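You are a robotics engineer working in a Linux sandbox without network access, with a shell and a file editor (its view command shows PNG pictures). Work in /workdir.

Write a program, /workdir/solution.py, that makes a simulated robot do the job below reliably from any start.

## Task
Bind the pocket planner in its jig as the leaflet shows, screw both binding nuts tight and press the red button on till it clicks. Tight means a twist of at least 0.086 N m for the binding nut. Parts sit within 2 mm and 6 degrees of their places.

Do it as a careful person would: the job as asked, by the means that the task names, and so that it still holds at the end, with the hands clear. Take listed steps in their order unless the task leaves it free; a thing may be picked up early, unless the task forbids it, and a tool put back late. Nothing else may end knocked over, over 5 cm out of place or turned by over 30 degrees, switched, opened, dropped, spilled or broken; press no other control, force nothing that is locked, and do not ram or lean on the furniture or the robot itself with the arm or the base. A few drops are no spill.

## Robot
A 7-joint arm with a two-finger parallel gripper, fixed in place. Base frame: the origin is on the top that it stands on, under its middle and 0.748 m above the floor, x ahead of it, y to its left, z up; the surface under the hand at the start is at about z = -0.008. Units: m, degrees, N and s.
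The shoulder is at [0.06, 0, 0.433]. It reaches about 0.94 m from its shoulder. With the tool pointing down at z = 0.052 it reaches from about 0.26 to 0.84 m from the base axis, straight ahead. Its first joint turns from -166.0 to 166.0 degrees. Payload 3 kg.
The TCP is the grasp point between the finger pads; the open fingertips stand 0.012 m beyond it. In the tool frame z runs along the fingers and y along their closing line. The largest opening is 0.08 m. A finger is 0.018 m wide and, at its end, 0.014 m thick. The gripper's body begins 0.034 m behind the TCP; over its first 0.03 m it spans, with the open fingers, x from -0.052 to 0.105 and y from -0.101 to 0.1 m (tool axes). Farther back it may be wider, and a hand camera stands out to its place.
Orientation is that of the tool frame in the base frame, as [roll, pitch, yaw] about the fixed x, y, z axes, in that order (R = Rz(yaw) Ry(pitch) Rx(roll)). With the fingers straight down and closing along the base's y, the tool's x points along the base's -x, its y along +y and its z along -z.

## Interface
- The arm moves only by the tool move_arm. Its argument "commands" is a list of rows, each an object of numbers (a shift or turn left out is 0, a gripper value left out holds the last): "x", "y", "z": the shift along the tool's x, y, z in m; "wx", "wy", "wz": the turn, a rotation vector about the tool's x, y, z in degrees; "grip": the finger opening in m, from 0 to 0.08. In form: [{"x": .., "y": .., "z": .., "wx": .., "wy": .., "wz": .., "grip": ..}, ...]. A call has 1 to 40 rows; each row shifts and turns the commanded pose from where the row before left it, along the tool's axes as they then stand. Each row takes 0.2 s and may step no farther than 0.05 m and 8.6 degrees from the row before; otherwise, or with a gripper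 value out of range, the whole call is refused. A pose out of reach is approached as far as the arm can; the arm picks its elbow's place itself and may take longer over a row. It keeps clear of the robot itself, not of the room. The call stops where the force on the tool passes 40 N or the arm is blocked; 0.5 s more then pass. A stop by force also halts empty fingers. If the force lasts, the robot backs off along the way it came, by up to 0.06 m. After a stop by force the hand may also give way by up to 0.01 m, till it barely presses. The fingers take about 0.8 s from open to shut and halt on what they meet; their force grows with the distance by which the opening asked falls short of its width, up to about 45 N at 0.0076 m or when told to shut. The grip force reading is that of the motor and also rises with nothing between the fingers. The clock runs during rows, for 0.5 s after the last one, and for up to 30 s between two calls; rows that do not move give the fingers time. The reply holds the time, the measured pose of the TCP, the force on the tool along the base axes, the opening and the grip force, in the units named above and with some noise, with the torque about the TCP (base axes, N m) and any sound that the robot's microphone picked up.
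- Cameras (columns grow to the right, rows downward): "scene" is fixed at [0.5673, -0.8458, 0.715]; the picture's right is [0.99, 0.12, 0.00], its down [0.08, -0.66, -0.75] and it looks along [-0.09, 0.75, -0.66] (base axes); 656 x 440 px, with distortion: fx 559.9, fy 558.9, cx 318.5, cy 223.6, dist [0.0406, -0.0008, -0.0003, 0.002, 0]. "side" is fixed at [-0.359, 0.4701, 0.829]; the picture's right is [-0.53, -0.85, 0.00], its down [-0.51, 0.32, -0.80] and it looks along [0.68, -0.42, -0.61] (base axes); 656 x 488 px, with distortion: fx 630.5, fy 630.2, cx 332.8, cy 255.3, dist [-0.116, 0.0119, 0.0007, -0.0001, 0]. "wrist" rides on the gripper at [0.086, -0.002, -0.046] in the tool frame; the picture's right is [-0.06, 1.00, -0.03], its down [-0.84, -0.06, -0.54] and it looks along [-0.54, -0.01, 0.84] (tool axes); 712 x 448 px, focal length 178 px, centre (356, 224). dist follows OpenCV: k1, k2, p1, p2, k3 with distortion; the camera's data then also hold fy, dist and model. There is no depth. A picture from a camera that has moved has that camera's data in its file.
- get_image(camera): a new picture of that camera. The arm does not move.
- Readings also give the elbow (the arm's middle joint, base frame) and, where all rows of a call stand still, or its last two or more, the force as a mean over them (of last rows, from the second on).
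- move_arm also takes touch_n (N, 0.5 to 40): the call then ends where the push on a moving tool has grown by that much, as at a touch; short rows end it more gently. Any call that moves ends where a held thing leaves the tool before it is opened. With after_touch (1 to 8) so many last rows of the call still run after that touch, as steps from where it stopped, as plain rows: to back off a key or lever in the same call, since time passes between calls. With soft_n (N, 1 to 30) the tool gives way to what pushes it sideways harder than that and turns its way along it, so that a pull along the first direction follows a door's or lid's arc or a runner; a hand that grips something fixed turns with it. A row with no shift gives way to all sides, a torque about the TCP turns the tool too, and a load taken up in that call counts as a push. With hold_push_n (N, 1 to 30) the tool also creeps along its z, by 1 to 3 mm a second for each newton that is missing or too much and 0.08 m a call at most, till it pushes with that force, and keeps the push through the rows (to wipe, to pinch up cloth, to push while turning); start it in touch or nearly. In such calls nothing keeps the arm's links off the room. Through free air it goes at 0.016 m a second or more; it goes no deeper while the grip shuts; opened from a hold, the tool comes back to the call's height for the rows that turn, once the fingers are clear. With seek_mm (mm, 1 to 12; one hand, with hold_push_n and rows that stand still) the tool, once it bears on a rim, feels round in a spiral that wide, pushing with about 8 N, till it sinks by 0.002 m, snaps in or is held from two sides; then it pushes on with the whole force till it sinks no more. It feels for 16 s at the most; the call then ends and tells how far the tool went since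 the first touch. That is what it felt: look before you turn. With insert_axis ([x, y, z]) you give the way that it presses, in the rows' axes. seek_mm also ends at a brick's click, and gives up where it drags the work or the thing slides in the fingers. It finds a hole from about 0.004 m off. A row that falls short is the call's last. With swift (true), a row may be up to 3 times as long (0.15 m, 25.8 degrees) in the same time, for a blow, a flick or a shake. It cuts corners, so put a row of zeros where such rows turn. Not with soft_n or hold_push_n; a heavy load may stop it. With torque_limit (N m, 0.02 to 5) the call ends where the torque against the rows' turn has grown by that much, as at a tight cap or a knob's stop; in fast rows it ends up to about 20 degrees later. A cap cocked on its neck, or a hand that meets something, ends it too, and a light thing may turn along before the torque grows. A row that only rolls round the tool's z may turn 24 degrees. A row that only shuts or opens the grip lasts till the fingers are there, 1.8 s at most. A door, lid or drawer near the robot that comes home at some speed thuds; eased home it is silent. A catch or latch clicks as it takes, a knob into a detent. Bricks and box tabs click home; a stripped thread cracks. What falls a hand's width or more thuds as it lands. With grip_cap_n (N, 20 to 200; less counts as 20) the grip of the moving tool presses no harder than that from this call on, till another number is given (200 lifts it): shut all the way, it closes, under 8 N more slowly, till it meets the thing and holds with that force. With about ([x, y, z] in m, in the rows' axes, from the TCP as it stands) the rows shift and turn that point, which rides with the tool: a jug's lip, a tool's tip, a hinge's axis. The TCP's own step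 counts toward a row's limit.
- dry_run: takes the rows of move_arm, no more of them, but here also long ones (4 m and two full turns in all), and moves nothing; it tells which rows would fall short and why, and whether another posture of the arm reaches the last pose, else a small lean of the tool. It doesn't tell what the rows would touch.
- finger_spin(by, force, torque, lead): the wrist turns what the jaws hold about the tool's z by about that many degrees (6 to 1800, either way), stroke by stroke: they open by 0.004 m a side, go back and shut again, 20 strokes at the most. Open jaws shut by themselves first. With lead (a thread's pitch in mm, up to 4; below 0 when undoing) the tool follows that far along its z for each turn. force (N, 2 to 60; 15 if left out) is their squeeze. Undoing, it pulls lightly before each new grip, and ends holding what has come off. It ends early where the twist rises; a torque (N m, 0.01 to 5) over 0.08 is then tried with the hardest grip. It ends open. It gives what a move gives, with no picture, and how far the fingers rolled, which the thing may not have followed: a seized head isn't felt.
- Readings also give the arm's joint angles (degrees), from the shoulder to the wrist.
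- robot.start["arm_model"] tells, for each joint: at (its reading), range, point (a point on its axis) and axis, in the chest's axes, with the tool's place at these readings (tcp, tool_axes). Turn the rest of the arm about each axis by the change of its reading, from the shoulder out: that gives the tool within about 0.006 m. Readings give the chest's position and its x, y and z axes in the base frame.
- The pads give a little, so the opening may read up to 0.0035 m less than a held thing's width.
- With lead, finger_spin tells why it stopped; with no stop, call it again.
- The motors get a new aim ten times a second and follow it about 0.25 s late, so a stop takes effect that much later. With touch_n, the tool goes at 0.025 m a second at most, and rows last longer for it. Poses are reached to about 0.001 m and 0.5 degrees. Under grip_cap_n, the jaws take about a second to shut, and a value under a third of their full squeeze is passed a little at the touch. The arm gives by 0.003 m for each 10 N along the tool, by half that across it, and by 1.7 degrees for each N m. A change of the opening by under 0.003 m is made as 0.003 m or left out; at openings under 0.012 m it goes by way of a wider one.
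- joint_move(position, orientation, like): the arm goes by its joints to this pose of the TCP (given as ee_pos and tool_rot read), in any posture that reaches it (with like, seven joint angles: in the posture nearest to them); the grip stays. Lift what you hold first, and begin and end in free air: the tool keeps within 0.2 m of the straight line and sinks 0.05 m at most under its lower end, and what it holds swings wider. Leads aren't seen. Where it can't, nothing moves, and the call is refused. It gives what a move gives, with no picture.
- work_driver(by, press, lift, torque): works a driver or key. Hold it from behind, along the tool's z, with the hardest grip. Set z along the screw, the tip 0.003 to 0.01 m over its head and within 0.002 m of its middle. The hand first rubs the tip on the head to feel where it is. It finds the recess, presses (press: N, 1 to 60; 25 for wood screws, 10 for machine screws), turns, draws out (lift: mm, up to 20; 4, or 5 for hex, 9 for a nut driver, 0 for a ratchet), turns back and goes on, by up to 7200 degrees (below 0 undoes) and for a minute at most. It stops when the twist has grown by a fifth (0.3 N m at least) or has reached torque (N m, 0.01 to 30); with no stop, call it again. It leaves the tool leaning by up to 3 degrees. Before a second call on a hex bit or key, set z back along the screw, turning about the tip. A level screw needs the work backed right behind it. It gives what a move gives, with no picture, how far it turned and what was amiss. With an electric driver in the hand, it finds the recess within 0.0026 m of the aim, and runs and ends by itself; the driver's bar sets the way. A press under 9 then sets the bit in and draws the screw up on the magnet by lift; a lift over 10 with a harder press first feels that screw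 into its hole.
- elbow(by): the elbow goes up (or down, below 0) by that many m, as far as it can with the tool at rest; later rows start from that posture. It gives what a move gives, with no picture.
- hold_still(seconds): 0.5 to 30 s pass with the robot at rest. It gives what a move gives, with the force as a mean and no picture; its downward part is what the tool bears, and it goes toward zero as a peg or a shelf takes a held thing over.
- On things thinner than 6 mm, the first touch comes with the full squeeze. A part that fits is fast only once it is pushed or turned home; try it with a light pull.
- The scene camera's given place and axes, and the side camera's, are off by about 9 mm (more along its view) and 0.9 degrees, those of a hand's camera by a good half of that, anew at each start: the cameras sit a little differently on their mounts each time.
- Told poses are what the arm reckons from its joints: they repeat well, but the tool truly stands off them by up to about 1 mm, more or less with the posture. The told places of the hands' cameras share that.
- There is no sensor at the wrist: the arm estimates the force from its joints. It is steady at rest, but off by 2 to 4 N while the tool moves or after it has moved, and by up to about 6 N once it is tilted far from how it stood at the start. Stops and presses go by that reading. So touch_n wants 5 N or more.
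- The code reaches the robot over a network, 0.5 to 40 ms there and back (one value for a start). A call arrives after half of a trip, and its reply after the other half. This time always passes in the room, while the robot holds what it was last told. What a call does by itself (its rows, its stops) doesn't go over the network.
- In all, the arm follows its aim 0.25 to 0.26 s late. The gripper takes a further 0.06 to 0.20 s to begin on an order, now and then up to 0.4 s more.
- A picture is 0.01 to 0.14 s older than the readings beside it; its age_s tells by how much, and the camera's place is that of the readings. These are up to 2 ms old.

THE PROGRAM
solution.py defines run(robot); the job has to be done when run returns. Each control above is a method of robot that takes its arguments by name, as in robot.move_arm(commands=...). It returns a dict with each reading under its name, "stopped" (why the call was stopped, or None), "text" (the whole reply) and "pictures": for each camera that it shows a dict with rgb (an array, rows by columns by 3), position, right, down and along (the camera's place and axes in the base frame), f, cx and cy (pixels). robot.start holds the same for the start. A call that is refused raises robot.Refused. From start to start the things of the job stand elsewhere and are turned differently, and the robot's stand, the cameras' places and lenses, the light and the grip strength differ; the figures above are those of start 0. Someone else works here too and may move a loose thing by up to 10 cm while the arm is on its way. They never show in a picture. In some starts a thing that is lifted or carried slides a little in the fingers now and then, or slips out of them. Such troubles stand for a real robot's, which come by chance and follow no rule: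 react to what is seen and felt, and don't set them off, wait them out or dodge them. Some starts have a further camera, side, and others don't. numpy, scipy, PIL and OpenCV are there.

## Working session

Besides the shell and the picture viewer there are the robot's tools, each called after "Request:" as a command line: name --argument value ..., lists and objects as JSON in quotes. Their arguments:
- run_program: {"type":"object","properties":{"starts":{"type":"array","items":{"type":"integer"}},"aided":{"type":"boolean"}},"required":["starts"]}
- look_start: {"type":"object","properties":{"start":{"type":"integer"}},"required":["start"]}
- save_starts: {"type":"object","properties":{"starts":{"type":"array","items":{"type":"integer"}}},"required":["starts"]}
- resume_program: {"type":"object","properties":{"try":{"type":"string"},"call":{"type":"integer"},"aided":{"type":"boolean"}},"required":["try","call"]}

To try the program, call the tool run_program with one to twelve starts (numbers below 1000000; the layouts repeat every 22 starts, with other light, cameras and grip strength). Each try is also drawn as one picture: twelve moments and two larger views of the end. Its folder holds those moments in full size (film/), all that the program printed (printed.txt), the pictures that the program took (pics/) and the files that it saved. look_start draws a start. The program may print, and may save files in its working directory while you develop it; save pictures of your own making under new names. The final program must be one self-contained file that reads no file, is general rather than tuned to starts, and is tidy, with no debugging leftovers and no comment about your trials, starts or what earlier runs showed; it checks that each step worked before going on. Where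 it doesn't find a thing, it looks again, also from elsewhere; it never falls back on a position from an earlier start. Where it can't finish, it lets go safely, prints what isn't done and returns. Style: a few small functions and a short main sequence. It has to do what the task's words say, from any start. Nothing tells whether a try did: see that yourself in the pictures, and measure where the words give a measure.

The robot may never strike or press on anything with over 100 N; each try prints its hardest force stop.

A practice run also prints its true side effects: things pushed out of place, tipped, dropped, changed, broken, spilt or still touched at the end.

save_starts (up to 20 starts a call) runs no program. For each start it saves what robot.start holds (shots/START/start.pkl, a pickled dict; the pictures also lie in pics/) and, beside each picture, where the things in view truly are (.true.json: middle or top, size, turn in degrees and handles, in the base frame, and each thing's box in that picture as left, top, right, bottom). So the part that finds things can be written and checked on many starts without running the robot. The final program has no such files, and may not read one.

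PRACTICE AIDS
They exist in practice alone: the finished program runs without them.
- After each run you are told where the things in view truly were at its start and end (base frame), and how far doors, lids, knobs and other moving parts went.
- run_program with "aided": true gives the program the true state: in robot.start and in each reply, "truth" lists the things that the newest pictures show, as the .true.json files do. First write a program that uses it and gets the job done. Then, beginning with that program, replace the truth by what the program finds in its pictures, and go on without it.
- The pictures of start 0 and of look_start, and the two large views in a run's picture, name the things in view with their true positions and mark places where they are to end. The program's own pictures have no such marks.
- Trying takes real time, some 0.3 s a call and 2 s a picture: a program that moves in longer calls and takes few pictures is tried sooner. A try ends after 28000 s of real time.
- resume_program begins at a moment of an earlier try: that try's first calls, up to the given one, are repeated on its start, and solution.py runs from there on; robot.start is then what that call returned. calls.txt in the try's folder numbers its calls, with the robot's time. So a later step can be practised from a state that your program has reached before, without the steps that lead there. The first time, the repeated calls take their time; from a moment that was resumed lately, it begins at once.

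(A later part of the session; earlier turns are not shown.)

Request:
run_program --starts '[228,234,240,241,242,243,244,245,246,247,250,256]'

```text
start 228: the program ran to its end; ended at 1258 s after 578 calls; force stops 0; side effects: none; picture: runs/058_start228/film.png
truly, at the start (base frame, m): binding jig middle [0.358, -0.243, 0.015], turned -97.0 degrees; back cover middle [0.243, -0.081, 0.035], turned -136.0 degrees; page block middle [0.386, 0.081, 0.016], turned 102.0 degrees; pink divider middle [0.205, -0.468, 0.015], turned -88.0 degrees; page block middle [0.376, -0.001, 0.016], turned 100.0 degrees; purple divider middle [0.347, -0.459, 0.015], turned -97.0 degrees; page block middle [0.369, -0.091, 0.016], turned 82.0 degrees; green divider middle [0.343, -0.549, 0.015], turned 107.0 degrees; page block middle [0.218, -0.549, 0.016], turned 79.0 degrees; yellow divider middle [0.205, -0.378, 0.015], turned -88.0 degrees; page block middle [0.244, 0.018, 0.016], turned -88.0 degrees; orange divider middle [0.338, -0.38, 0.015], turned -80.0 degrees; front cover middle [0.255, 0.092, 0.017], turned -82.0 degrees; binding nut middle [0.152, -0.205, 0.012], turned 84.0 degrees; binding nut middle [0.154, -0.281, 0.012], turned 90.0 degrees; cover button middle [0.177, -0.253, 0.011], turned 112.0 degrees
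truly, at the end (base frame, m): binding jig middle [0.358, -0.242, 0.015], turned -97.0 degrees; back cover middle [0.358, -0.243, 0.047], turned -96.0 degrees; page block middle [0.359, -0.242, 0.042], turned -96.0 degrees; pink divider middle [0.355, -0.242, 0.034], turned -96.0 degrees; page block middle [0.359, -0.243, 0.036], turned -96.0 degrees; purple divider middle [0.355, -0.242, 0.039], turned -96.0 degrees; page block middle [0.359, -0.242, 0.031], turned -96.0 degrees; green divider middle [0.355, -0.242, 0.045], turned -96.0 degrees; page block middle [0.359, -0.242, 0.047], turned -96.0 degrees; yellow divider middle [0.355, -0.242, 0.05], turned -96.0 degrees; page block middle [0.358, -0.242, 0.053], turned -96.0 degrees; orange divider middle [0.354, -0.242, 0.056], turned -96.0 degrees; front cover middle [0.359, -0.243, 0.059], turned -96.0 degrees; binding nut middle [0.331, -0.221, 0.065], turned 124.0 degrees; binding nut middle [0.39, -0.227, 0.065], turned -103.0 degrees; cover button middle [0.358, -0.255, 0.064], turned -86.0 degrees
The planner is bound.

start 234: the program ran to its end; ended at 1399 s after 673 calls; force stops 0; side effects: none; picture: runs/058_start234/film.png
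truly, at the start (base frame, m): binding jig middle [0.397, 0.371, 0.009], turned 13.0 degrees; back cover middle [0.257, 0.272, 0.03], turned 59.0 degrees; page block middle [0.052, 0.385, 0.012], turned -180.0 degrees; pink divider middle [0.552, 0.272, 0.011], turned 15.0 degrees; page block middle [0.143, 0.394, 0.012], turned -9.0 degrees; purple divider middle [0.532, 0.419, 0.011], turned 12.0 degrees; page block middle [0.742, 0.301, 0.012], turned -168.0 degrees; green divider middle [0.644, 0.285, 0.011], turned -176.0 degrees; page block middle [0.069, 0.245, 0.012], turned -170.0 degrees; yellow divider middle [0.712, 0.444, 0.011], turned 161.0 degrees; page block middle [0.163, 0.254, 0.012], turned -148.0 degrees; orange divider middle [0.622, 0.427, 0.011], turned -176.0 degrees; front cover middle [0.234, 0.41, 0.013], turned 14.0 degrees; binding nut middle [0.364, 0.222, 0.007], turned -82.0 degrees; binding nut middle [0.455, 0.224, 0.007], turned 18.0 degrees; cover button middle [0.399, 0.218, 0.006], turned -89.0 degrees
truly, at the end (base frame, m): binding jig middle [0.421, 0.391, 0.009], turned 15.0 degrees; back cover middle [0.421, 0.391, 0.039], turned 15.0 degrees; page block middle [0.42, 0.392, 0.034], turned 15.0 degrees; pink divider middle [0.421, 0.388, 0.026], turned 15.0 degrees; page block middle [0.42, 0.391, 0.024], turned 15.0 degrees; purple divider middle [0.421, 0.388, 0.031], turned 15.0 degrees; page block middle [0.42, 0.392, 0.029], turned 15.0 degrees; green divider middle [0.421, 0.387, 0.037], turned 15.0 degrees; page block middle [0.42, 0.391, 0.044], turned 15.0 degrees; yellow divider middle [0.421, 0.387, 0.042], turned 15.0 degrees; page block middle [0.42, 0.391, 0.039], turned 15.0 degrees; orange divider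 middle [0.422, 0.387, 0.047], turned 15.0 degrees; front cover middle [0.421, 0.391, 0.05], turned 15.0 degrees; binding nut middle [0.411, 0.36, 0.055], turned -58.0 degrees; binding nut middle [0.396, 0.413, 0.055], turned 80.0 degrees; cover button middle [0.432, 0.394, 0.055], turned 84.0 degrees
The planner is bound.

start 240: the program ran to its end; ended at 1242 s after 619 calls; force stops 0; side effects: none; picture: runs/058_start240/film.png
truly, at the start (base frame, m): binding jig middle [0.323, 0.322, 0.016], turned -88.0 degrees; back cover middle [0.14, 0.463, 0.029], turned -47.0 degrees; page block middle [0.306, 0.695, 0.017], turned 114.0 degrees; pink divider middle [0.406, -0.002, 0.016], turned 119.0 degrees; page block middle [0.317, 0.612, 0.017], turned 120.0 degrees; purple divider middle [0.249, 0.037, 0.016], turned -69.0 degrees; page block middle [0.33, 0.523, 0.017], turned 106.0 degrees; green divider middle [0.219, 0.114, 0.016], turned -73.0 degrees; page block middle [0.272, -0.046, 0.017], turned -56.0 degrees; yellow divider middle [0.355, 0.158, 0.016], turned 87.0 degrees; page block middle [0.189, 0.592, 0.017], turned -63.0 degrees; orange divider middle [0.38, 0.073, 0.016], turned -64.0 degrees; front cover middle [0.175, 0.683, 0.018], turned -77.0 degrees; binding nut middle [0.16, 0.346, 0.014], turned 46.0 degrees; binding nut middle [0.164, 0.23, 0.014], turned -134.0 degrees; cover button middle [0.172, 0.268, 0.013], turned 12.0 degrees
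truly, at the end (base frame, m): binding jig middle [0.325, 0.322, 0.016], turned -89.0 degrees; back cover middle [0.325, 0.321, 0.048], turned -89.0 degrees; page block middle [0.325, 0.321, 0.049], turned -88.0 degrees; pink divider middle [0.32, 0.321, 0.035], turned -89.0 degrees; page block middle [0.325, 0.322, 0.038], turned -88.0 degrees; purple divider middle [0.321, 0.321, 0.04], turned -89.0 degrees; page block middle [0.325, 0.321, 0.032], turned -88.0 degrees; green divider middle [0.321, 0.321, 0.046], turned -89.0 degrees; page block middle [0.325, 0.321, 0.054], turned -88.0 degrees; yellow divider middle [0.321, 0.321, 0.051], turned -88.0 degrees; page block middle [0.325, 0.321, 0.043], turned -89.0 degrees; orange divider middle [0.321, 0.321, 0.057], turned -88.0 degrees; front cover middle [0.325, 0.321, 0.061], turned -88.0 degrees; binding nut middle [0.354, 0.341, 0.066], turned -3.0 degrees; binding nut middle [0.295, 0.339, 0.066], turned 71.0 degrees; cover button middle [0.325, 0.31, 0.065], turned 13.0 degrees
The planner is bound.

start 241: the program ran to its end; ended at 1257 s after 591 calls; force stops 0; side effects: none; picture: runs/058_start241/film.png
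truly, at the start (base frame, m): binding jig middle [0.347, 0.305, 0.008], turned -95.0 degrees; back cover middle [0.179, 0.516, 0.022], turned -116.0 degrees; page block middle [0.395, 0.69, 0.008], turned 90.0 degrees; pink divider middle [0.395, 0.076, 0.007], turned -99.0 degrees; page block middle [0.39, 0.612, 0.008], turned -97.0 degrees; purple divider middle [0.269, 0.163, 0.007], turned -92.0 degrees; page block middle [0.389, 0.528, 0.008], turned 81.0 degrees; green divider middle [0.268, 0.075, 0.007], turned 87.0 degrees; page block middle [0.26, -0.01, 0.008], turned 86.0 degrees; yellow divider middle [0.403, 0.155, 0.007], turned 84.0 degrees; page block middle [0.259, 0.62, 0.008], turned -87.0 degrees; orange divider middle [0.398, -0.012, 0.007], turned 95.0 degrees; front cover middle [0.259, 0.702, 0.009], turned 91.0 degrees; binding nut middle [0.18, 0.357, -0.004], turned -71.0 degrees; binding nut middle [0.231, 0.4, 0.004], turned -175.0 degrees; cover button middle [0.226, 0.308, 0.003], turned 107.0 degrees
truly, at the end (base frame, m): binding jig middle [0.347, 0.305, 0.008], turned -95.0 degrees; back cover middle [0.348, 0.305, 0.042], turned -95.0 degrees; page block middle [0.348, 0.305, 0.043], turned -95.0 degrees; pink divider middle [0.345, 0.305, 0.028], turned -95.0 degrees; page block middle [0.348, 0.305, 0.031], turned -95.0 degrees; purple divider middle [0.344, 0.306, 0.034], turned -95.0 degrees; page block middle [0.348, 0.305, 0.025], turned -95.0 degrees; green divider middle [0.344, 0.305, 0.04], turned -95.0 degrees; page block middle [0.348, 0.305, 0.048], turned -95.0 degrees; yellow divider middle [0.344, 0.305, 0.046], turned -95.0 degrees; page block middle [0.349, 0.305, 0.037], turned -95.0 degrees; orange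 divider middle [0.344, 0.305, 0.051], turned -95.0 degrees; front cover middle [0.348, 0.305, 0.056], turned -95.0 degrees; binding nut middle [0.381, 0.322, 0.061], turned 35.0 degrees; binding nut middle [0.318, 0.328, 0.061], turned -59.0 degrees; cover button middle [0.347, 0.292, 0.06], turned 114.0 degrees
The planner is bound.

start 242: the program ran to its end; ended at 1335 s after 647 calls; force stops 0; side effects: none; picture: runs/058_start242/film.png
truly, at the start (base frame, m): binding jig middle [0.551, -0.026, 0.008], turned 133.0 degrees; back cover middle [0.308, -0.072, 0.025], turned 53.0 degrees; page block middle [0.742, -0.358, 0.011], turned 9.0 degrees; pink divider middle [0.805, -0.227, 0.009], turned 124.0 degrees; page block middle [0.387, 0.143, 0.011], turned -52.0 degrees; purple divider middle [0.721, -0.189, 0.009], turned 145.0 degrees; page block middle [0.457, 0.074, 0.011], turned -54.0 degrees; green divider middle [0.646, -0.144, 0.009], turned 151.0 degrees; page block middle [0.32, 0.198, 0.011], turned -53.0 degrees; yellow divider middle [0.654, -0.32, 0.009], turned 175.0 degrees; page block middle [0.214, 0.089, 0.011], turned -51.0 degrees; orange divider middle [0.573, -0.269, 0.009], turned 143.0 degrees; front cover middle [0.282, 0.034, 0.012], turned 122.0 degrees; binding nut middle [0.403, -0.189, 0.005], turned 105.0 degrees; binding nut middle [0.479, -0.206, 0.005], turned 70.0 degrees; cover button middle [0.435, -0.199, 0.004], turned 132.0 degrees
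truly, at the end (base frame, m): binding jig middle [0.55, -0.026, 0.008], turned 133.0 degrees; back cover middle [0.551, -0.026, 0.04], turned -47.0 degrees; page block middle [0.551, -0.025, 0.04], turned -48.0 degrees; pink divider middle [0.548, -0.028, 0.027], turned -47.0 degrees; page block middle [0.551, -0.025, 0.029], turned -47.0 degrees; purple divider middle [0.549, -0.028, 0.032], turned -47.0 degrees; page block middle [0.551, -0.026, 0.024], turned -47.0 degrees; green divider middle [0.548, -0.029, 0.037], turned -47.0 degrees; page block middle [0.552, -0.025, 0.035], turned -47.0 degrees; yellow divider middle [0.548, -0.028, 0.043], turned -48.0 degrees; page block middle [0.551, -0.026, 0.046], turned -48.0 degrees; orange divider middle [0.548, -0.029, 0.048], turned -48.0 degrees; front cover middle [0.551, -0.026, 0.052], turned -47.0 degrees; binding nut middle [0.56, 0.008, 0.057], turned -15.0 degrees; binding nut middle [0.517, -0.032, 0.057], turned 111.0 degrees; cover button middle [0.559, -0.035, 0.057], turned -64.0 degrees
The planner is bound.

start 243: the program ran to its end; ended at 1331 s after 670 calls; force stops 0; side effects: none; picture: runs/058_start243/film.png
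truly, at the start (base frame, m): binding jig middle [0.524, -0.124, 0.011], turned 130.0 degrees; back cover middle [0.264, -0.076, 0.027], turned 119.0 degrees; page block middle [0.34, 0.17, 0.012], turned 114.0 degrees; pink divider middle [0.568, -0.367, 0.01], turned -51.0 degrees; page block middle [0.384, 0.092, 0.012], turned 117.0 degrees; purple divider middle [0.508, -0.302, 0.01], turned 132.0 degrees; page block middle [0.629, -0.431, 0.012], turned -53.0 degrees; green divider middle [0.672, -0.285, 0.01], turned -67.0 degrees; page block middle [0.227, 0.094, 0.012], turned 120.0 degrees; yellow divider middle [0.621, -0.212, 0.01], turned -73.0 degrees; page block middle [0.438, 0.028, 0.012], turned 122.0 degrees; orange divider middle [0.732, -0.347, 0.01], turned -72.0 degrees; front cover middle [0.271, 0.021, 0.013], turned -54.0 degrees; binding nut middle [0.336, -0.19, 0.007], turned -145.0 degrees; binding nut middle [0.372, -0.254, 0.007], turned 0.0 degrees; cover button middle [0.401, -0.275, 0.006], turned -33.0 degrees
truly, at the end (base frame, m): binding jig middle [0.523, -0.124, 0.011], turned 130.0 degrees; back cover middle [0.523, -0.124, 0.044], turned -49.0 degrees; page block middle [0.523, -0.124, 0.045], turned -49.0 degrees; pink divider middle [0.521, -0.126, 0.03], turned -49.0 degrees; page block middle [0.524, -0.123, 0.033], turned -50.0 degrees; purple divider middle [0.52, -0.126, 0.036], turned -49.0 degrees; page block middle [0.523, -0.124, 0.039], turned -50.0 degrees; green divider middle [0.52, -0.127, 0.042], turned -49.0 degrees; page block middle [0.524, -0.123, 0.05], turned -50.0 degrees; yellow divider middle [0.52, -0.126, 0.048], turned -50.0 degrees; page block middle [0.523, -0.124, 0.028], turned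 -49.0 degrees; orange divider middle [0.519, -0.127, 0.053], turned -49.0 degrees; front cover middle [0.523, -0.124, 0.057], turned -49.0 degrees; binding nut middle [0.487, -0.129, 0.063], turned -96.0 degrees; binding nut middle [0.534, -0.089, 0.063], turned -108.0 degrees; cover button middle [0.532, -0.134, 0.062], turned 146.0 degrees
The planner is bound.

start 244: the program ran to its end; ended at 64 s after 33 calls; force stops 0; side effects: none; picture: runs/058_start244/film.png
truly, at the start (base frame, m): binding jig middle [0.47, 0.03, 0.012], turned -139.0 degrees; back cover middle [0.467, 0.334, 0.027], turned -121.0 degrees; page block middle [0.721, 0.276, 0.012], turned -141.0 degrees; pink divider middle [0.336, -0.148, 0.01], turned -106.0 degrees; page block middle [0.193, -0.192, 0.012], turned 81.0 degrees; purple divider middle [0.237, -0.035, 0.01], turned -105.0 degrees; page block middle [0.59, 0.179, 0.012], turned -146.0 degrees; green divider middle [0.219, -0.109, 0.01], turned 80.0 degrees; page block middle [0.651, 0.227, 0.012], turned 30.0 degrees; yellow divider middle [0.362, -0.076, 0.01], turned -109.0 degrees; page block middle [0.578, 0.327, 0.012], turned 25.0 degrees; orange divider middle [0.316, -0.227, 0.01], turned -115.0 degrees; front cover middle [0.64, 0.379, 0.013], turned 22.0 degrees; binding nut middle [0.383, 0.166, 0.008], turned 2.0 degrees; binding nut middle [0.301, 0.139, 0.008], turned 143.0 degrees; cover button middle [0.345, 0.168, 0.007], turned 74.0 degrees
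truly, at the end (base frame, m): binding jig middle [0.47, 0.03, 0.012], turned -139.0 degrees; back cover middle [0.467, 0.334, 0.027], turned -121.0 degrees; page block middle [0.721, 0.276, 0.012], turned -141.0 degrees; pink divider middle [0.336, -0.148, 0.01], turned -106.0 degrees; page block middle [0.193, -0.192, 0.012], turned 81.0 degrees; purple divider middle [0.237, -0.035, 0.01], turned -105.0 degrees; page block middle [0.59, 0.179, 0.012], turned -146.0 degrees; green divider middle [0.219, -0.109, 0.01], turned 80.0 degrees; page block middle [0.651, 0.227, 0.012], turned 30.0 degrees; yellow divider middle [0.362, -0.076, 0.01], turned -109.0 degrees; page block middle [0.578, 0.327, 0.012], turned 25.0 degrees; orange divider middle [0.316, -0.227, 0.01], turned -115.0 degrees; front cover middle [0.64, 0.379, 0.013], turned 22.0 degrees; binding nut middle [0.383, 0.166, 0.008], turned 2.0 degrees; binding nut middle [0.301, 0.139, 0.008], turned 143.0 degrees; cover button middle [0.345, 0.168, 0.007], turned 74.0 degrees
Stopped, because the jig is not to be seen. Not done: the whole job

start 245: the program ran to its end; ended at 1376 s after 614 calls; force stops 0; side effects: none; picture: runs/058_start245/film.png
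truly, at the start (base frame, m): binding jig middle [0.386, 0.349, 0.016], turned 3.0 degrees; back cover middle [0.25, 0.186, 0.031], turned 162.0 degrees; page block middle [0.064, 0.397, 0.018], turned -14.0 degrees; pink divider middle [0.53, 0.234, 0.017], turned -175.0 degrees; page block middle [0.152, 0.394, 0.018], turned 163.0 degrees; purple divider middle [0.599, 0.381, 0.017], turned 28.0 degrees; page block middle [0.706, 0.251, 0.018], turned 12.0 degrees; green divider middle [0.512, 0.378, 0.017], turned 9.0 degrees; page block middle [0.057, 0.258, 0.018], turned -171.0 degrees; yellow divider middle [0.697, 0.392, 0.017], turned -140.0 degrees; page block middle [0.155, 0.251, 0.018], turned 172.0 degrees; orange divider middle [0.621, 0.243, 0.017], turned -161.0 degrees; front cover middle [0.241, 0.401, 0.019], turned 155.0 degrees; binding nut middle [0.357, 0.185, 0.014], turned -23.0 degrees; binding nut middle [0.406, 0.201, 0.014], turned 7.0 degrees; cover button middle [0.438, 0.184, 0.013], turned -97.0 degrees
truly, at the end (base frame, m): binding jig middle [0.386, 0.348, 0.016], turned 4.0 degrees; back cover middle [0.387, 0.348, 0.048], turned 4.0 degrees; page block middle [0.387, 0.348, 0.038], turned 4.0 degrees; pink divider middle [0.387, 0.344, 0.035], turned 4.0 degrees; page block middle [0.387, 0.348, 0.032], turned 4.0 degrees; purple divider middle [0.387, 0.344, 0.041], turned 4.0 degrees; page block middle [0.387, 0.348, 0.043], turned 3.0 degrees; green divider middle [0.387, 0.344, 0.046], turned 3.0 degrees; page block middle [0.387, 0.348, 0.054], turned 3.0 degrees; yellow divider middle [0.387, 0.345, 0.052], turned 3.0 degrees; page block middle [0.387, 0.348, 0.049], turned 3.0 degrees; orange divider middle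 [0.387, 0.344, 0.057], turned 4.0 degrees; front cover middle [0.386, 0.348, 0.061], turned 3.0 degrees; binding nut middle [0.37, 0.317, 0.066], turned -162.0 degrees; binding nut middle [0.366, 0.377, 0.066], turned -159.0 degrees; cover button middle [0.398, 0.348, 0.065], turned -102.0 degrees
page block: it slipped out of the fingers
button: it slipped out of the fingers
The planner is bound.

start 246: the program ran to its end; ended at 709 s after 334 calls; force stops 1, the hardest at 40 N; side effects: none; picture: runs/058_start246/film.png
truly, at the start (base frame, m): binding jig middle [0.45, 0.393, 0.008], turned 5.0 degrees; back cover middle [0.328, 0.251, 0.028], turned -84.0 degrees; page block middle [0.125, 0.4, 0.008], turned 16.0 degrees; pink divider middle [0.602, 0.411, 0.007], turned -180.0 degrees; page block middle [0.14, 0.271, 0.008], turned 6.0 degrees; purple divider middle [0.624, 0.266, 0.007], turned -9.0 degrees; page block middle [0.298, 0.417, 0.008], turned 12.0 degrees; green divider middle [0.704, 0.284, 0.007], turned -6.0 degrees; page block middle [0.789, 0.299, 0.008], turned 8.0 degrees; yellow divider middle [0.773, 0.432, 0.007], turned -176.0 degrees; page block middle [0.226, 0.274, 0.008], turned -175.0 degrees; orange divider middle [0.691, 0.422, 0.007], turned -167.0 degrees; front cover middle [0.213, 0.406, 0.009], turned -2.0 degrees; binding nut middle [0.422, 0.23, 0.004], turned -16.0 degrees; binding nut middle [0.55, 0.246, -0.004], turned 129.0 degrees; cover button middle [0.495, 0.213, 0.003], turned -151.0 degrees
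truly, at the end (base frame, m): binding jig middle [0.461, 0.394, 0.008], turned 5.0 degrees; back cover middle [0.429, 0.392, 0.041], turned -175.0 degrees; page block middle [0.125, 0.4, 0.008], turned 16.0 degrees; pink divider middle [0.441, 0.388, 0.047], turned -175.0 degrees; page block middle [0.14, 0.271, 0.008], turned 6.0 degrees; purple divider middle [0.624, 0.266, 0.007], turned -9.0 degrees; page block middle [0.444, 0.393, 0.047], turned -175.0 degrees; green divider middle [0.704, 0.284, 0.007], turned -6.0 degrees; page block middle [0.789, 0.299, 0.008], turned 8.0 degrees; yellow divider middle [0.773, 0.432, 0.007], turned -176.0 degrees; page block middle [0.431, 0.392, 0.041], turned -175.0 degrees; orange divider middle [0.691, 0.422, 0.007], turned -167.0 degrees; front cover middle [0.213, 0.406, 0.009], turned -2.0 degrees; binding nut middle [0.422, 0.23, 0.004], turned -16.0 degrees; binding nut middle [0.55, 0.246, -0.004], turned 129.0 degrees; cover button middle [0.495, 0.213, 0.003], turned -151.0 degrees
pink divider: it slipped out of the fingers
page block: it slipped out of the fingers
page block: it slipped out of the fingers
page block: it slipped out of the fingers
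page block: stopped in row 4: the force on the tool changed by as much as was asked; the commanded pose now lies on the row's line, as far along as the tool got
page block: stopped in row 3: the force on the tool changed by as much as was asked; the commanded pose now lies on the row's line, as far along as the tool got
page block: stopped in row 3: the force on the tool passed its limit at 40 N (the readings are from after the stop); the commanded pose is now the measured one
Stopped, because the page block is not in its place. Not done: page block, purple divider, page block, green divider, page block, yellow divider, page block, orange divider, front cover, binding nut, binding nut, button

start 247: the program ran to its end; ended at 1273 s after 636 calls; force stops 0; side effects: none; picture: runs/058_start247/film.png
truly, at the start (base frame, m): binding jig middle [0.334, -0.434, 0.011], turned -103.0 degrees; back cover middle [0.244, -0.27, 0.031], turned 95.0 degrees; page block middle [0.217, -0.762, 0.011], turned 115.0 degrees; pink divider middle [0.194, -0.596, 0.01], turned 92.0 degrees; page block middle [0.377, -0.172, 0.011], turned 88.0 degrees; purple divider middle [0.327, -0.579, 0.01], turned -104.0 degrees; page block middle [0.382, -0.259, 0.011], turned 104.0 degrees; green divider middle [0.204, -0.677, 0.01], turned 107.0 degrees; page block middle [0.228, -0.101, 0.011], turned 99.0 degrees; yellow divider middle [0.34, -0.665, 0.01], turned -92.0 degrees; page block middle [0.364, -0.087, 0.011], turned 98.0 degrees; orange divider middle [0.346, -0.754, 0.01], turned 102.0 degrees; front cover middle [0.238, -0.189, 0.013], turned 106.0 degrees; binding nut middle [0.152, -0.365, 0.007], turned -30.0 degrees; binding nut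 middle [0.171, -0.395, 0.007], turned 171.0 degrees; cover button middle [0.148, -0.444, 0.006], turned -173.0 degrees
truly, at the end (base frame, m): binding jig middle [0.334, -0.434, 0.011], turned -103.0 degrees; back cover middle [0.335, -0.434, 0.045], turned -102.0 degrees; page block middle [0.335, -0.434, 0.04], turned -102.0 degrees; pink divider middle [0.33, -0.434, 0.031], turned -102.0 degrees; page block middle [0.335, -0.435, 0.034], turned -102.0 degrees; purple divider middle [0.331, -0.434, 0.037], turned -102.0 degrees; page block middle [0.335, -0.434, 0.028], turned -102.0 degrees; green divider middle [0.33, -0.433, 0.043], turned -103.0 degrees; page block middle [0.335, -0.434, 0.051], turned -103.0 degrees; yellow divider middle [0.331, -0.433, 0.049], turned -103.0 degrees; page block middle [0.334, -0.434, 0.046], turned -103.0 degrees; orange divider middle [0.33, -0.433, 0.054], turned -102.0 degrees; front cover middle [0.334, -0.434, 0.059], turned -102.0 degrees; binding nut middle [0.308, -0.408, 0.064], turned -13.0 degrees; binding nut middle [0.37, -0.421, 0.064], turned 9.0 degrees; cover button middle [0.332, -0.446, 0.063], turned -3.0 degrees
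orange divider: it slipped out of the fingers
The planner is bound.

start 250: the program ran to its end; ended at 1263 s after 577 calls; force stops 0; side effects: none; picture: runs/058_start250/film.png
truly, at the start (base frame, m): binding jig middle [0.358, -0.243, 0.015], turned -97.0 degrees; back cover middle [0.243, -0.081, 0.035], turned -136.0 degrees; page block middle [0.386, 0.081, 0.016], turned 102.0 degrees; pink divider middle [0.205, -0.468, 0.015], turned -88.0 degrees; page block middle [0.376, -0.001, 0.016], turned 100.0 degrees; purple divider middle [0.347, -0.459, 0.015], turned -97.0 degrees; page block middle [0.369, -0.091, 0.016], turned 82.0 degrees; green divider middle [0.343, -0.549, 0.015], turned 107.0 degrees; page block middle [0.218, -0.549, 0.016], turned 79.0 degrees; yellow divider middle [0.205, -0.378, 0.015], turned -88.0 degrees; page block middle [0.244, 0.018, 0.016], turned -88.0 degrees; orange divider middle [0.338, -0.38, 0.015], turned -80.0 degrees; front cover middle [0.255, 0.092, 0.017], turned -82.0 degrees; binding nut middle [0.152, -0.205, 0.012], turned 84.0 degrees; binding nut middle [0.154, -0.281, 0.012], turned 90.0 degrees; cover button middle [0.177, -0.253, 0.011], turned 112.0 degrees
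truly, at the end (base frame, m): binding jig middle [0.358, -0.242, 0.015], turned -97.0 degrees; back cover middle [0.358, -0.242, 0.047], turned -96.0 degrees; page block middle [0.359, -0.242, 0.042], turned -96.0 degrees; pink divider middle [0.354, -0.241, 0.034], turned -96.0 degrees; page block middle [0.358, -0.242, 0.036], turned -96.0 degrees; purple divider middle [0.354, -0.241, 0.039], turned -96.0 degrees; page block middle [0.358, -0.242, 0.031], turned -96.0 degrees; green divider middle [0.355, -0.241, 0.045], turned -96.0 degrees; page block middle [0.358, -0.242, 0.047], turned -96.0 degrees; yellow divider middle [0.355, -0.241, 0.05], turned -96.0 degrees; page block middle [0.359, -0.242, 0.053], turned -96.0 degrees; orange divider middle [0.355, -0.241, 0.056], turned -96.0 degrees; front cover middle [0.359, -0.242, 0.059], turned -96.0 degrees; binding nut middle [0.39, -0.226, 0.065], turned 125.0 degrees; binding nut middle [0.331, -0.22, 0.065], turned -92.0 degrees; cover button middle [0.357, -0.254, 0.064], turned -86.0 degrees
The planner is bound.

start 256: the program ran to its end; ended at 1669 s after 899 calls; force stops 1, the hardest at 40 N; side effects: none; picture: runs/058_start256/film.png
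truly, at the start (base frame, m): binding jig middle [0.397, 0.371, 0.009], turned 13.0 degrees; back cover middle [0.257, 0.272, 0.03], turned 59.0 degrees; page block middle [0.052, 0.385, 0.012], turned -180.0 degrees; pink divider middle [0.552, 0.272, 0.011], turned 15.0 degrees; page block middle [0.143, 0.394, 0.012], turned -9.0 degrees; purple divider middle [0.532, 0.419, 0.011], turned 12.0 degrees; page block middle [0.742, 0.301, 0.012], turned -168.0 degrees; green divider middle [0.644, 0.285, 0.011], turned -176.0 degrees; page block middle [0.069, 0.245, 0.012], turned -170.0 degrees; yellow divider middle [0.712, 0.444, 0.011], turned 161.0 degrees; page block middle [0.163, 0.254, 0.012], turned -148.0 degrees; orange divider middle [0.622, 0.427, 0.011], turned -176.0 degrees; front cover middle [0.234, 0.41, 0.013], turned 14.0 degrees; binding nut middle [0.364, 0.222, 0.007], turned -82.0 degrees; binding nut middle [0.455, 0.224, 0.007], turned 18.0 degrees; cover button middle [0.399, 0.218, 0.006], turned -89.0 degrees
truly, at the end (base frame, m): binding jig middle [0.397, 0.371, 0.009], turned 13.0 degrees; back cover middle [0.397, 0.371, 0.039], turned 13.0 degrees; page block middle [0.397, 0.371, 0.029], turned 13.0 degrees; pink divider middle [0.398, 0.367, 0.026], turned 13.0 degrees; page block middle [0.397, 0.371, 0.024], turned 13.0 degrees; purple divider middle [0.398, 0.367, 0.031], turned 13.0 degrees; page block middle [0.397, 0.371, 0.034], turned 14.0 degrees; green divider middle [0.397, 0.368, 0.037], turned 14.0 degrees; page block middle [0.397, 0.371, 0.044], turned 13.0 degrees; yellow divider middle [0.398, 0.367, 0.042], turned 13.0 degrees; page block middle [0.397, 0.371, 0.039], turned 13.0 degrees; orange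 divider middle [0.398, 0.367, 0.047], turned 14.0 degrees; front cover middle [0.397, 0.37, 0.05], turned 14.0 degrees; binding nut middle [0.374, 0.394, 0.055], turned -49.0 degrees; binding nut middle [0.386, 0.34, 0.055], turned -112.0 degrees; cover button middle [0.408, 0.373, 0.055], turned -90.0 degrees
back cover: it slipped out of the fingers
page block: it slipped out of the fingers
page block: it slipped out of the fingers
The planner is bound.
```

```bash
cd /workdir && ls runs/058_start244/pics | head -50; cat runs/058_start244/calls.txt | head -40; cat src/50_place*
```

```text
000_scene.json
000_scene.png
000_side.json
000_side.png
000_wrist.json
000_wrist.png
005_wrist.json
005_wrist.png
010_wrist.json
010_wrist.png
015_wrist.json
015_wrist.png
019_wrist.json
019_wrist.png
024_wrist.json
024_wrist.png
028_wrist.json
028_wrist.png
033_wrist.json
033_wrist.png
038_wrist.json
038_wrist.png
1 13.4 s move_arm
2 15.0 s joint_move
3 16.1 s move_arm
4 16.1 s get_image
5 18.2 s move_arm
6 18.9 s joint_move
7 20.4 s move_arm
8 20.4 s get_image
9 22.8 s move_arm
10 23.9 s joint_move
11 25.0 s move_arm
12 25.0 s get_image
13 27.0 s move_arm
14 28.6 s joint_move
15 29.7 s move_arm
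16 29.7 s get_image
17 31.7 s move_arm
18 46.4 s move_arm
19 46.4 s get_image
20 48.5 s move_arm
21 49.3 s joint_move
22 50.9 s move_arm
23 50.9 s get_image
24 53.4 s move_arm
25 54.4 s joint_move
26 55.5 s move_arm
27 55.6 s get_image
28 57.7 s move_arm
29 59.2 s joint_move
30 60.3 s move_arm
31 60.4 s get_image
32 62.4 s move_arm
33 63.7 s move_arm
# ---------------------------------------------------------------- the workplace

OVERVIEW_HEIGHT, SWING_HEIGHT = 0.42, 0.18


def backed(hand, rise):
    """The hand drawn up, and outward too if it is by the robot's stand."""
    return raised(within(hand, min(distance(hand) + 0.8 * rise, 0.35), 1), rise)


def aloft(pose):
    """The nearest place at which the hand can turn freely."""
    return raised(within(pose, 0.38, 1), max(SWING_HEIGHT - pose[2, 3], 0))


def patient(method):
    """Make a method begin once more, from higher up, if it meets with trouble."""
    def tried_twice(self, *arguments):
        with suppress(Trouble):
            return method(self, *arguments)
        say('TROUBLE', 'again', method.__name__)
        self.arm.try_move(raised(self.arm.aim, 0.05))
        return method(self, *arguments)

    return tried_twice


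class Workplace:
    """Where the jig, the leaflet and the loose sheets are, and safe ways between them."""

    def __init__(self, arm):
        self.arm, self.jig, self.leaflet, self.ground = arm, None, None, None
        self.tints, self.loose, self.trays, self.homes = {}, [], [], []
        self.seat, self.stack, self.fitted = np.eye(4), 0, []

    @property
    def mm(self):
        return self.arm.calibration.mm

    @property
    def desk(self):
        return self.jig[2, 3] - 28 * self.mm

    def stack_pose(self, height, spot=(0, 0)):
        return self.jig @ self.seat @ shift(*np.r_[spot, height] * self.mm)

    def height_of(self, pose):
        return (pose[2, 3] - self.jig[2, 3]) / self.mm

    def from_above(self, target, back, swing, lean=10):
        """A picture from high up, `back` metres nearer to the robot than the target."""
        angle, radius = azimuth(target) + swing, max(distance(target), 0.47) - back
        self.visit(hand_at(polar(angle, radius, OVERVIEW_HEIGHT), angle + 180, lean))
        return self.arm.look()

    def overview(self, swing):
        """Three pictures of the desk. When they are taken from aside, a look back under the stand comes first."""
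        stances = [(0, 30)] * bool(swing) + [(0, 10), (0.12, 10), (0.2, 10)]
        return [self.from_above(self.jig, back, swing, lean) for back, lean in stances]

    def find_work(self):
        """The middle of the sheets that the cameras show at the start."""
        views = [View(picture, Calibration()) for picture in self.arm.robot.start["pictures"].values()]
        sheets = [found for found, _ in see_sheets(views, shift(0.35, 0, 0.01), 0.7) if found.body > 0.85]
        say('work', len(sheets))
        return shift(*np.median([place(found.pose) for found in sheets], 0)) if sheets else self.arm.pose

    def find_jig(self, work):
        for back, swing in (0.1, 0), (0.2, 0), (0.1, 12), (0.1, -12):
            view = self.from_above(work, back, swing)
            guesses = search(view, JIG, level_at(work, 0.02), 0.4, 8)
            found = max((fit([view], JIG, guess, rise=0.03, reach=3) for guess in guesses), key=quality, default=None)
            if found and found.body > 0.8 and found.detail > 0.5:
                return found.pose
        raise Trouble("the jig is not to be seen")

    def see_jig(self, view, rise=0.0):
        """Bring the jig's pose up to date from a view; false if the view doesn't show it. A move needs better proof."""
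        def fitted(guess):
            stack = [slab(29, 59, 0, self.stack)] if self.stack else []
            return fit([view.without([(stack, guess)])], JIG, guess, rise=rise, reach=8)

        def merit(found):
            return found.whole - 0.17 * (apart(found.pose, self.jig) > 0.004)

        found = fitted(self.jig)
        if merit(found) < 0.8:
            found = max([found, *map(fitted, search(view, JIG, self.jig, 0.13, 6))], key=merit)
        say('    jig', err(found.pose, self.jig)[[0, 1, 2, 5]], found.body, found.detail, merit(found))
        if merit(found) < 0.58:
            return False
        self.jig = facing(found.pose, self.jig if self.leaflet is None else self.leaflet)
        return True

    def touch(self, spot, yaw, doubt=0.03, rub=False):
        """Press lightly on a spot with the shut fingers, rubbing it if asked; gives its height."""
        arm, below = self.arm, hand_at(spot + [0, 0, FINGERTIP - doubt], yaw)
        arm.grip(0)
        arm.descend(raised(below, 2 * doubt + 0.03), raised(below, 2 * doubt))
        if rub and not arm.feel(below):
            arm.stir(raised(below, arm.pose[2, 3] - below[2, 3] - 0.001), 0.006)
            arm.try_move(raised(arm.aim, 0.004))
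        height = arm.sound(below) or below[2, 3]
        arm.move(raised(arm.aim, 0.06))
        return height - FINGERTIP

    def calibrate(self):
        """Measure the camera's mount and the parts' scale on the jig; gives the views if they agree."""
        arm, yaw = self.arm, azimuth(self.jig) + 180
        self.visit(hand_at(place(self.jig) + [0, 0, 0.22], yaw, 20))
        views = [arm.look()]
        if not self.see_jig(views[0], rise=0.03):
            return None
        eye = place(views[0].pose)
        scale = (eye[2] - self.touch(place(self.jig), yaw, 0.06)) / (eye[2] - self.jig[2, 3])
        arm.grip(0.08)
        self.jig[:3, 3] = eye + (place(self.jig) - eye) * scale
        arm.calibration.mm *= scale
        for height, spin in (0.13, 0), (0.06, 0), (0.1, -60), (0.1, 40), (0.1, 130):
            arm.move(hand_at(place(self.jig) + [0, 0, height], yaw + spin))
            views.append(arm.look())
            for reach in 16, 5:
                found = fit(views, JIG, self.jig, rise=0, tilt=0.1, grow=0.05, reach=reach, calibrate=True)
                self.jig = levelled(found.pose)
        checks = [fit([view], JIG, self.jig, rise=0, reach=3) for view in views]
        say('cal', self.mm * 1e3, place(self.jig) * 1e3, place(arm.calibration.mount) * 1e3, rotvec(arm.calibration.mount), np.array([(c.body, apart(c.pose, self.jig) * 1e3) for c in checks]).T.ravel())
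        return views if all(check.body > 0.65 and apart(check.pose, self.jig) < 0.0015 for check in checks) else None

    @patient
    def survey(self):
        """Find the jig and the leaflet; gives the order of the dividers that the leaflet shows."""
        work = self.find_work()
        for _ in range(4):
            self.arm.calibration = Calibration()
            self.jig = work = self.find_jig(work)
            if close_views := self.calibrate():
                break
        else:
            raise Trouble("the jig could not be measured")
        views = []
        for swing in 0, 10, -10, 5:
            views += self.overview(swing)
            points = np.vstack([stereo_points(*pair) for pair in zip(views[-3:], views[-2:])])
            points = points[(points[:, 2] > self.desk + 0.05) & (norm(points - place(self.jig), axis=1) < 0.5)]
            self.leaflet = leaning_plane(points, self.desk) if len(points) else None
            say('leaflet', len(points), self.leaflet is not None and (heading(self.leaflet), 90 - slant(self.leaflet), apply(inv(levelled(self.leaflet)), place(self.jig))))
            order = self.leaflet is not None and read_dividers(views, self.leaflet)
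            if order and self.take_stock(views):
                self.jig = facing(self.jig, self.leaflet)
                self.find_trays(close_views + views)
                return order
        raise Trouble("the leaflet and the sheets could not be made out")

    def sheets_in(self, views):
        seen = see_sheets(views, level_at(self.jig, self.desk + 0.016), 0.5)
        return [(found, tint) for found, tint in seen if (inv(self.leaflet) @ found.pose)[2, 3] > 0]

    def take_stock(self, views):
        """Tell the twelve sheets apart and learn how their colours look here; false if some are missing."""
        seen = self.sheets_in(views)
        colours = ["cover"] * 2 + ["page"] * 5 + DIVIDERS
        if len(seen) < len(colours):
            return False
        costs = np.array([[norm(tint - TINTS[colour]) ** 2 - quality(found) - found.body for found, tint in seen]
                          for colour in colours])
        chosen = [(colour, *seen[index]) for colour, index in zip(colours, linear_sum_assignment(costs)[1])]
        say('stock', len(seen), [(c, int(f.body * 100), int(f.detail * 100), round(float(norm(t - TINTS[c])), 2)) for c, f, t in chosen], [(int(f.body * 100), int(f.detail * 100)) for f, t in seen if not any(f is c[1] for c in chosen)])
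        if any(found.detail < min(0.37, 0.7 - 0.05 * len(views)) for _, found, _ in chosen[2:]):
            return False
        self.loose = sorted(((colour, found.pose) for colour, found, _ in chosen),
                            key=lambda entry: apart(entry[1], self.jig) + (distance(entry[1]) < 0.3))
        self.tints = {colour: np.median([tint for c, _, tint in chosen if c == colour], 0) for colour in TINTS}
        return True

    def on_riser(self, pose):
        return slant(pose) < 6 and abs(pose[2, 3] - self.desk - 0.019) < 0.008

    def in_stack(self, pose):
        return self.stack and apart(pose, self.jig) < 0.004 and slant(pose) < 4 and self.height_of(pose) < self.stack

    def things(self):
        """Models and poses of the jig, the planner and the loose parts."""
        planner = [slab(27.75, 53.7, 0, self.stack, (0, -4)), *posts(0)] if self.stack else []
        planner += [rod(spot, 8.3, self.stack, self.stack + 11) for spot in self.fitted]
        sheets = [([slab(27.75, 49.7, 0, 7)], pose)
                  for colour, pose in self.loose if colour in TINTS and self.on_riser(pose)]
        fittings = [([rod((0, 0), 8.5, -6, 6)], shift(*middle(pose)))
                    for colour, pose in self.loose if colour not in TINTS]
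        return [(JIG + planner, self.jig)] + sheets + fittings

    def free_risers(self):
        """The tops of the three handiest risers that no sheet lies on."""
        tops = [levelled(pose @ shift(*np.r_[riser, 16] * self.mm)) for _, pose in self.trays[:2] for riser in RISERS]
        tops = [top for top in tops if all(apart(top, pose) > 0.05 for _, pose in self.things())]
        return sorted(tops, key=lambda top: abs(distance(top) - 0.5))[:3]

    def find_trays(self, views):
        """Lay a tray under the sheets on either side of the jig, and seek the small tray."""
        plane = level_at(self.jig, self.desk) @ turn(z=heading(self.leaflet))
        spots = apply(inv(plane), [place(pose) for _, pose in self.loose])
        sizes = [scaled(size) for size in np.arange(0.85, 1.2, 0.03)]
        big = [[plane @ match(np.array(RISERS) * self.mm, half) @ size for size in sizes[4:8]]
               for half in np.split(spots[spots[:, 0].argsort()], 2)]
        small = [facing(guess, plane)
                 for size in sizes for guess in search(views[-2], SMALL_TRAY, plane @ size, 0.25, 3)]
        for model, guesses in zip((TRAY, TRAY, SMALL_TRAY), (*big, small)):
            views = [view.without(self.things() + self.trays) for view in views]
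            found = max((fit(views, model, guess, rise=0, grow=0.02, reach=4) for guess in guesses), key=support)
            say('    tray', err(found.pose, guesses[0])[[0, 1, 5]], found.pose[2, 2], found.body, found.detail)
            self.trays.append((model, found.pose))

    def move_tray(self, index, change):
        """Note that a tray has moved, and what lies on it."""
        model, before = self.trays[index]
        self.trays[index] = model, change @ before
        self.loose = [(colour, change @ pose if model is TRAY and apart(pose, before) < 0.14 else pose)
                      for colour, pose in self.loose]

    def tray_holds(self, index):
        """Poses and openings with which the tool has room to pinch a tray by a free riser or by its wall."""
        (model, pose), sheets = self.trays[index], [inv(pose) for colour, pose in self.loose if colour in TINTS]
        if model is TRAY:
            opening, yaw, spots = 0.044, 90, [(x, y + along, 10) for along in (0, 24, -24) for x, y in RISERS]
        else:
            opening, yaw, spots = 0.015, 0, [(x, 22, 20) for x in (0, 30, -30, 58, -58)]
        hands = [hand_at(spot + [0, 0, FINGERTIP], heading(pose) + yaw)
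                 for spot in apply(pose, np.multiply(spots, self.mm))]
        for hand in sorted(both_ways(hands), key=strain):
            beside = all((abs(apply(sheet @ hand, fingers(opening)[:, :6])[..., :2]) > (0.03, 0.052)).any(2).all()
                         for sheet in sheets)
            if beside and self.has_room(hand, opening):
                yield hand, opening

    def note_homes(self):
        self.homes = self.homes or [levelled(pose) for _, pose in self.trays]

    def slide_tray(self, index, way):
        """Slide a tray to a place given in millimetres from its home; false if it is there or can't be held."""
        self.note_homes()
        arm, pose = self.arm, levelled(self.trays[index][1])
        goal = self.homes[index] @ shift(*np.multiply(way, self.mm))
        for hand, opening in self.tray_holds(index) if apart(pose, goal) > 0.015 else ():
            end = goal @ inv(pose) @ hand
            if handy(end) and self.clear(end) and arm.reaches(*self.approach(hand), end):
                self.visit(backed(hand, 0.05))
                arm.grip(opening)
                arm.descend(raised(hand, 0.015), hand)
                if caught := arm.grip(0, 45) > 0.0015:
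                    start = levelled(arm.pose)
                    arm.try_move(end, step=0.003, twist=1, rest=2, touch_n=15)
                    self.move_tray(index, level_at(arm.pose, start[2, 3]) @ turn(z=heading(arm.pose)) @ inv(start))
                say('  drag tray', index, way, err(goal, pose)[[0, 1, 5]], arm.reply["opening"], arm.reply["ft_force"], err(hand, pose)[:2])
                arm.grip(opening)
                arm.move(raised(arm.aim, 0.015), backed(arm.aim, 0.05))
                self.map_ground()
                return caught
        return False

    def tidy(self):
        """Slide the trays back to where they stood."""
        for index, _ in product(range(len(self.homes)), range(2)):
            with suppress(Trouble):
                self.slide_tray(index, (0, 0))
        self.homes = []

    def see_tray(self, views, index):
        """Bring a tray's pose up to date from some views. A wide move needs better proof."""
        def merit(found):
            return found.support - 60 * (apart(found.pose, pose) > 0.012)

        model, pose = self.trays[index]
        views = [view.without(self.things() + self.trays[:index] + self.trays[index + 1:]) for view in views]
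        guesses = [guess for guess in both_ways(search(views[0], model, pose, 0.11, 3))
                   if abs(heading(inv(pose) @ guess)) < 30]
        found = max((fit(views, model, guess, rise=0, reach=10) for guess in [pose, *guesses]), key=merit)
        say('    tray', index, err(found.pose, pose)[[0, 1, 5]], merit(found), fit(views, model, pose, rise=0, reach=1.5).support)
        if merit(found) > max(fit(views, model, pose, rise=0, reach=1.5).support + 20, 0):
            self.move_tray(index, found.pose @ inv(pose))

    def see_ground(self, views):
        """Bring the trays and sheets near the hand up to date, and map the ground."""
        for index, (_, pose) in enumerate(self.trays):
            if apart(pose, self.arm.pose) < 0.27:
                self.see_tray(views, index)
        for index, (colour, pose) in enumerate(self.loose):
            if colour in TINTS and apart(pose, self.arm.pose) < 0.18:
                found = fit(views, DIVIDER if colour in DIVIDERS else PAGE, pose, tilt=3, reach=10)
                self.loose[index] = colour, found.pose if found.body > 0.7 and self.on_riser(found.pose) else pose
        self.map_ground()

    def map_ground(self):
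        foot = [slab(220, 20, 0, 25, (0, 20))], levelled(self.leaflet)
        self.ground = Ground(self.desk, [foot, *self.trays, *self.things()], self.mm)

    def colours_of(self, tint):
        """The colours that a tint may stand for; an overexposed one tells less."""
        gaps = {colour: norm((0.65 * known + 0.35 * np.array(TINTS[colour]) - tint) * [1, 0.6, 1])
                for colour, known in self.tints.items()}
        return [colour for colour in gaps if gaps[colour] < min(gaps.values()) + (0.45 if tint[2] > -0.015 else 0.15)]

    def clear(self, hand):
        """Whether the hand's body keeps off the leaflet."""
        corners = apply(inv(self.leaflet) @ hand, BODY)
        return not ((corners[:, 2] < 0.008) & (abs(corners[:, 0]) < 0.27)).any()

    def route(self, start, goal):
        """The way to carry a part: up, across at the least safe height, and down. The hand makes wide turns upright."""
        ends = [raised(pose, 0.012 * (pose[2, 3] < self.desk + 0.08)) for pose in (start, goal)]
        turns = start[:3, 0] @ goal[:3, 0] < 0.6
        for height in self.desk + np.array([0.095, 0.13, 0.17, 0.22]) + 0.08 * turns * norm(goal[:2, 2]):
            way = [backed(pose, max(height - pose[2, 3], 0)) for pose in ends]
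            way[1:1] = [within(hand_at(place(pose), heading(pose)) if turns else pose, 0.37, 0.72) for pose in way]
            if all(self.clear(pose) for pose in self.arm.path(way) if pose[2, 3] > height - 0.001):
                break
        return [ends[0], *way, ends[1], goal]

    def carry(self, goal):
        if not self.arm.twisted:
            self.arm.descend(*self.route(self.arm.aim, goal), legs=2)
        if self.arm.twisted:
            self.visit(goal)

    def approach(self, goal):
        return [aloft(self.arm.aim), aloft(goal), backed(goal, max(0.1 - goal[2, 3], 0)), goal]

    def has_room(self, hand, opening, rim=0.0):
        """Whether the hand keeps off everything, but for what its fingertips may just touch."""
        return handy(hand) and self.clear(hand) and self.ground.gaps(hand, underside(opening, rim)).min() > -0.0045

    def can_reach(self, hand):
        return self.arm.reaches(*self.approach(hand))

    def can_carry(self, hand, goal):
        return self.arm.reaches(*self.approach(hand), *self.route(hand, goal))

    def visit(self, goal):
        """Take the empty hand to the goal, over everything on the desk."""
        start, (up, over, *down) = self.arm.aim, self.approach(goal)
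        nearby = start[2, 3] > 0.075 and apart(start, goal) < 0.1 and norm(rotvec(inv(start) @ goal)) < 30
        if not nearby or self.arm.twisted:
            self.arm.try_move(backed(start, max(0.1 - start[2, 3], 0)), up, rest=1)
            self.arm.swing(over)
        self.arm.descend(*down)

    def strokes(self, face, drag):
        """The first and last poses of the tool with which its fingertips have room for a drag on a face."""
        spot, opening = apply(face, np.r_[drag.press, 0] * self.mm), SWIVEL_OPENING * bool(drag.spin)
        pull = shift(*levelled(face)[:2, :2] @ (drag.pull + DRAG_LAG * unit(drag.pull)) * self.mm)
        stances = product((0, -10, 15, -20, 30), (0, 180) if drag.spin else range(-90, 270, 30))
        hands = [hand_at(spot, heading(face) + yaw, lean) @ shift(0.009 * np.sign(lean), 0, -FINGERTIP)
                 for lean, yaw in stances]
        for hand in sorted(hands, key=strain):
            if self.has_room(hand, opening) and self.has_room(raised(pull @ spun(hand, drag.spin), 0.012), opening):
                yield hand, pull @ spun(hand, drag.spin)

    def drag(self, face, drag):
        """Press the fingertips on a sheet's face and draw it along."""
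        arm = self.arm
        for hand, end in self.strokes(face, drag):
            if arm.reaches(*self.approach(raised(hand, -0.006)), raised(end, -0.006)):
                say('    stroke', 180 - slant(hand), heading(hand) - heading(face))
                self.visit(backed(hand, 0.05))
                arm.grip(SWIVEL_OPENING * bool(drag.spin))
                if arm.try_move(raised(hand, 0.008 + slant(face) / 2500), step=0.005, rest=2, touch_n=9):
                    arm.feel(raised(hand, -0.04), 5 + slant(face) / 8)
                    arm.try_move(end @ inv(hand) @ arm.aim, step=0.0015, twist=2, rest=2, hold_push_n=5)
                arm.aim = arm.pose
                arm.try_move(raised(arm.aim, 0.02), backed(arm.aim, 0.05), rest=2)
                arm.aim = arm.pose
                return

    def topple(self, pose):
        """Push over a sheet that stands on a long edge, so that it falls on its back."""
        level = level_at(pose, pose[2, 3] + 0.012) @ turn(z=bearing(pose[:3, 2]))
        for hand, end in islice(self.strokes(level, Drag((30, 0), (-58, 0))), 1):
            say('  drag topple', slant(pose))
            self.visit(backed(hand, 0.06))
            self.arm.grip(0)
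            self.arm.descend(raised(hand, 0.03), hand, end, backed(end, 0.05), legs=3)

    def view_of(self, target, yaw=None, height=0.1):
        """A picture from close above the target, with the camera toward `yaw` or else toward the robot."""
        lean = np.interp(distance(target), (0.25, 0.35, 0.7, 0.8), (25, 12, 12, -10)) if yaw is None else 12
        hand = hand_at(place(target), azimuth(target) + 180 if yaw is None else yaw) @ shift(-0.045)
        hand = raised(within(hand, 0.32 if yaw is None else 0.38, 0.72), height) @ turn(y=lean)
        while not self.clear(hand):
            hand = shift(*0.01 * self.leaflet[:3, 2]) @ hand
        self.visit(hand)
        return self.arm.look()

    def two_views(self, spot):
        """Pictures from either side of a spot."""
        across = shift(*place(within(spot, 0.22, 0.8))) @ turn(z=azimuth(spot))
        height = self.desk + (0.15 if apart(spot, self.jig) < 0.1 else 0.1) - spot[2, 3]
        return [self.view_of(across @ shift(y=y), height=height) for y in (-0.04, 0.04)]
```

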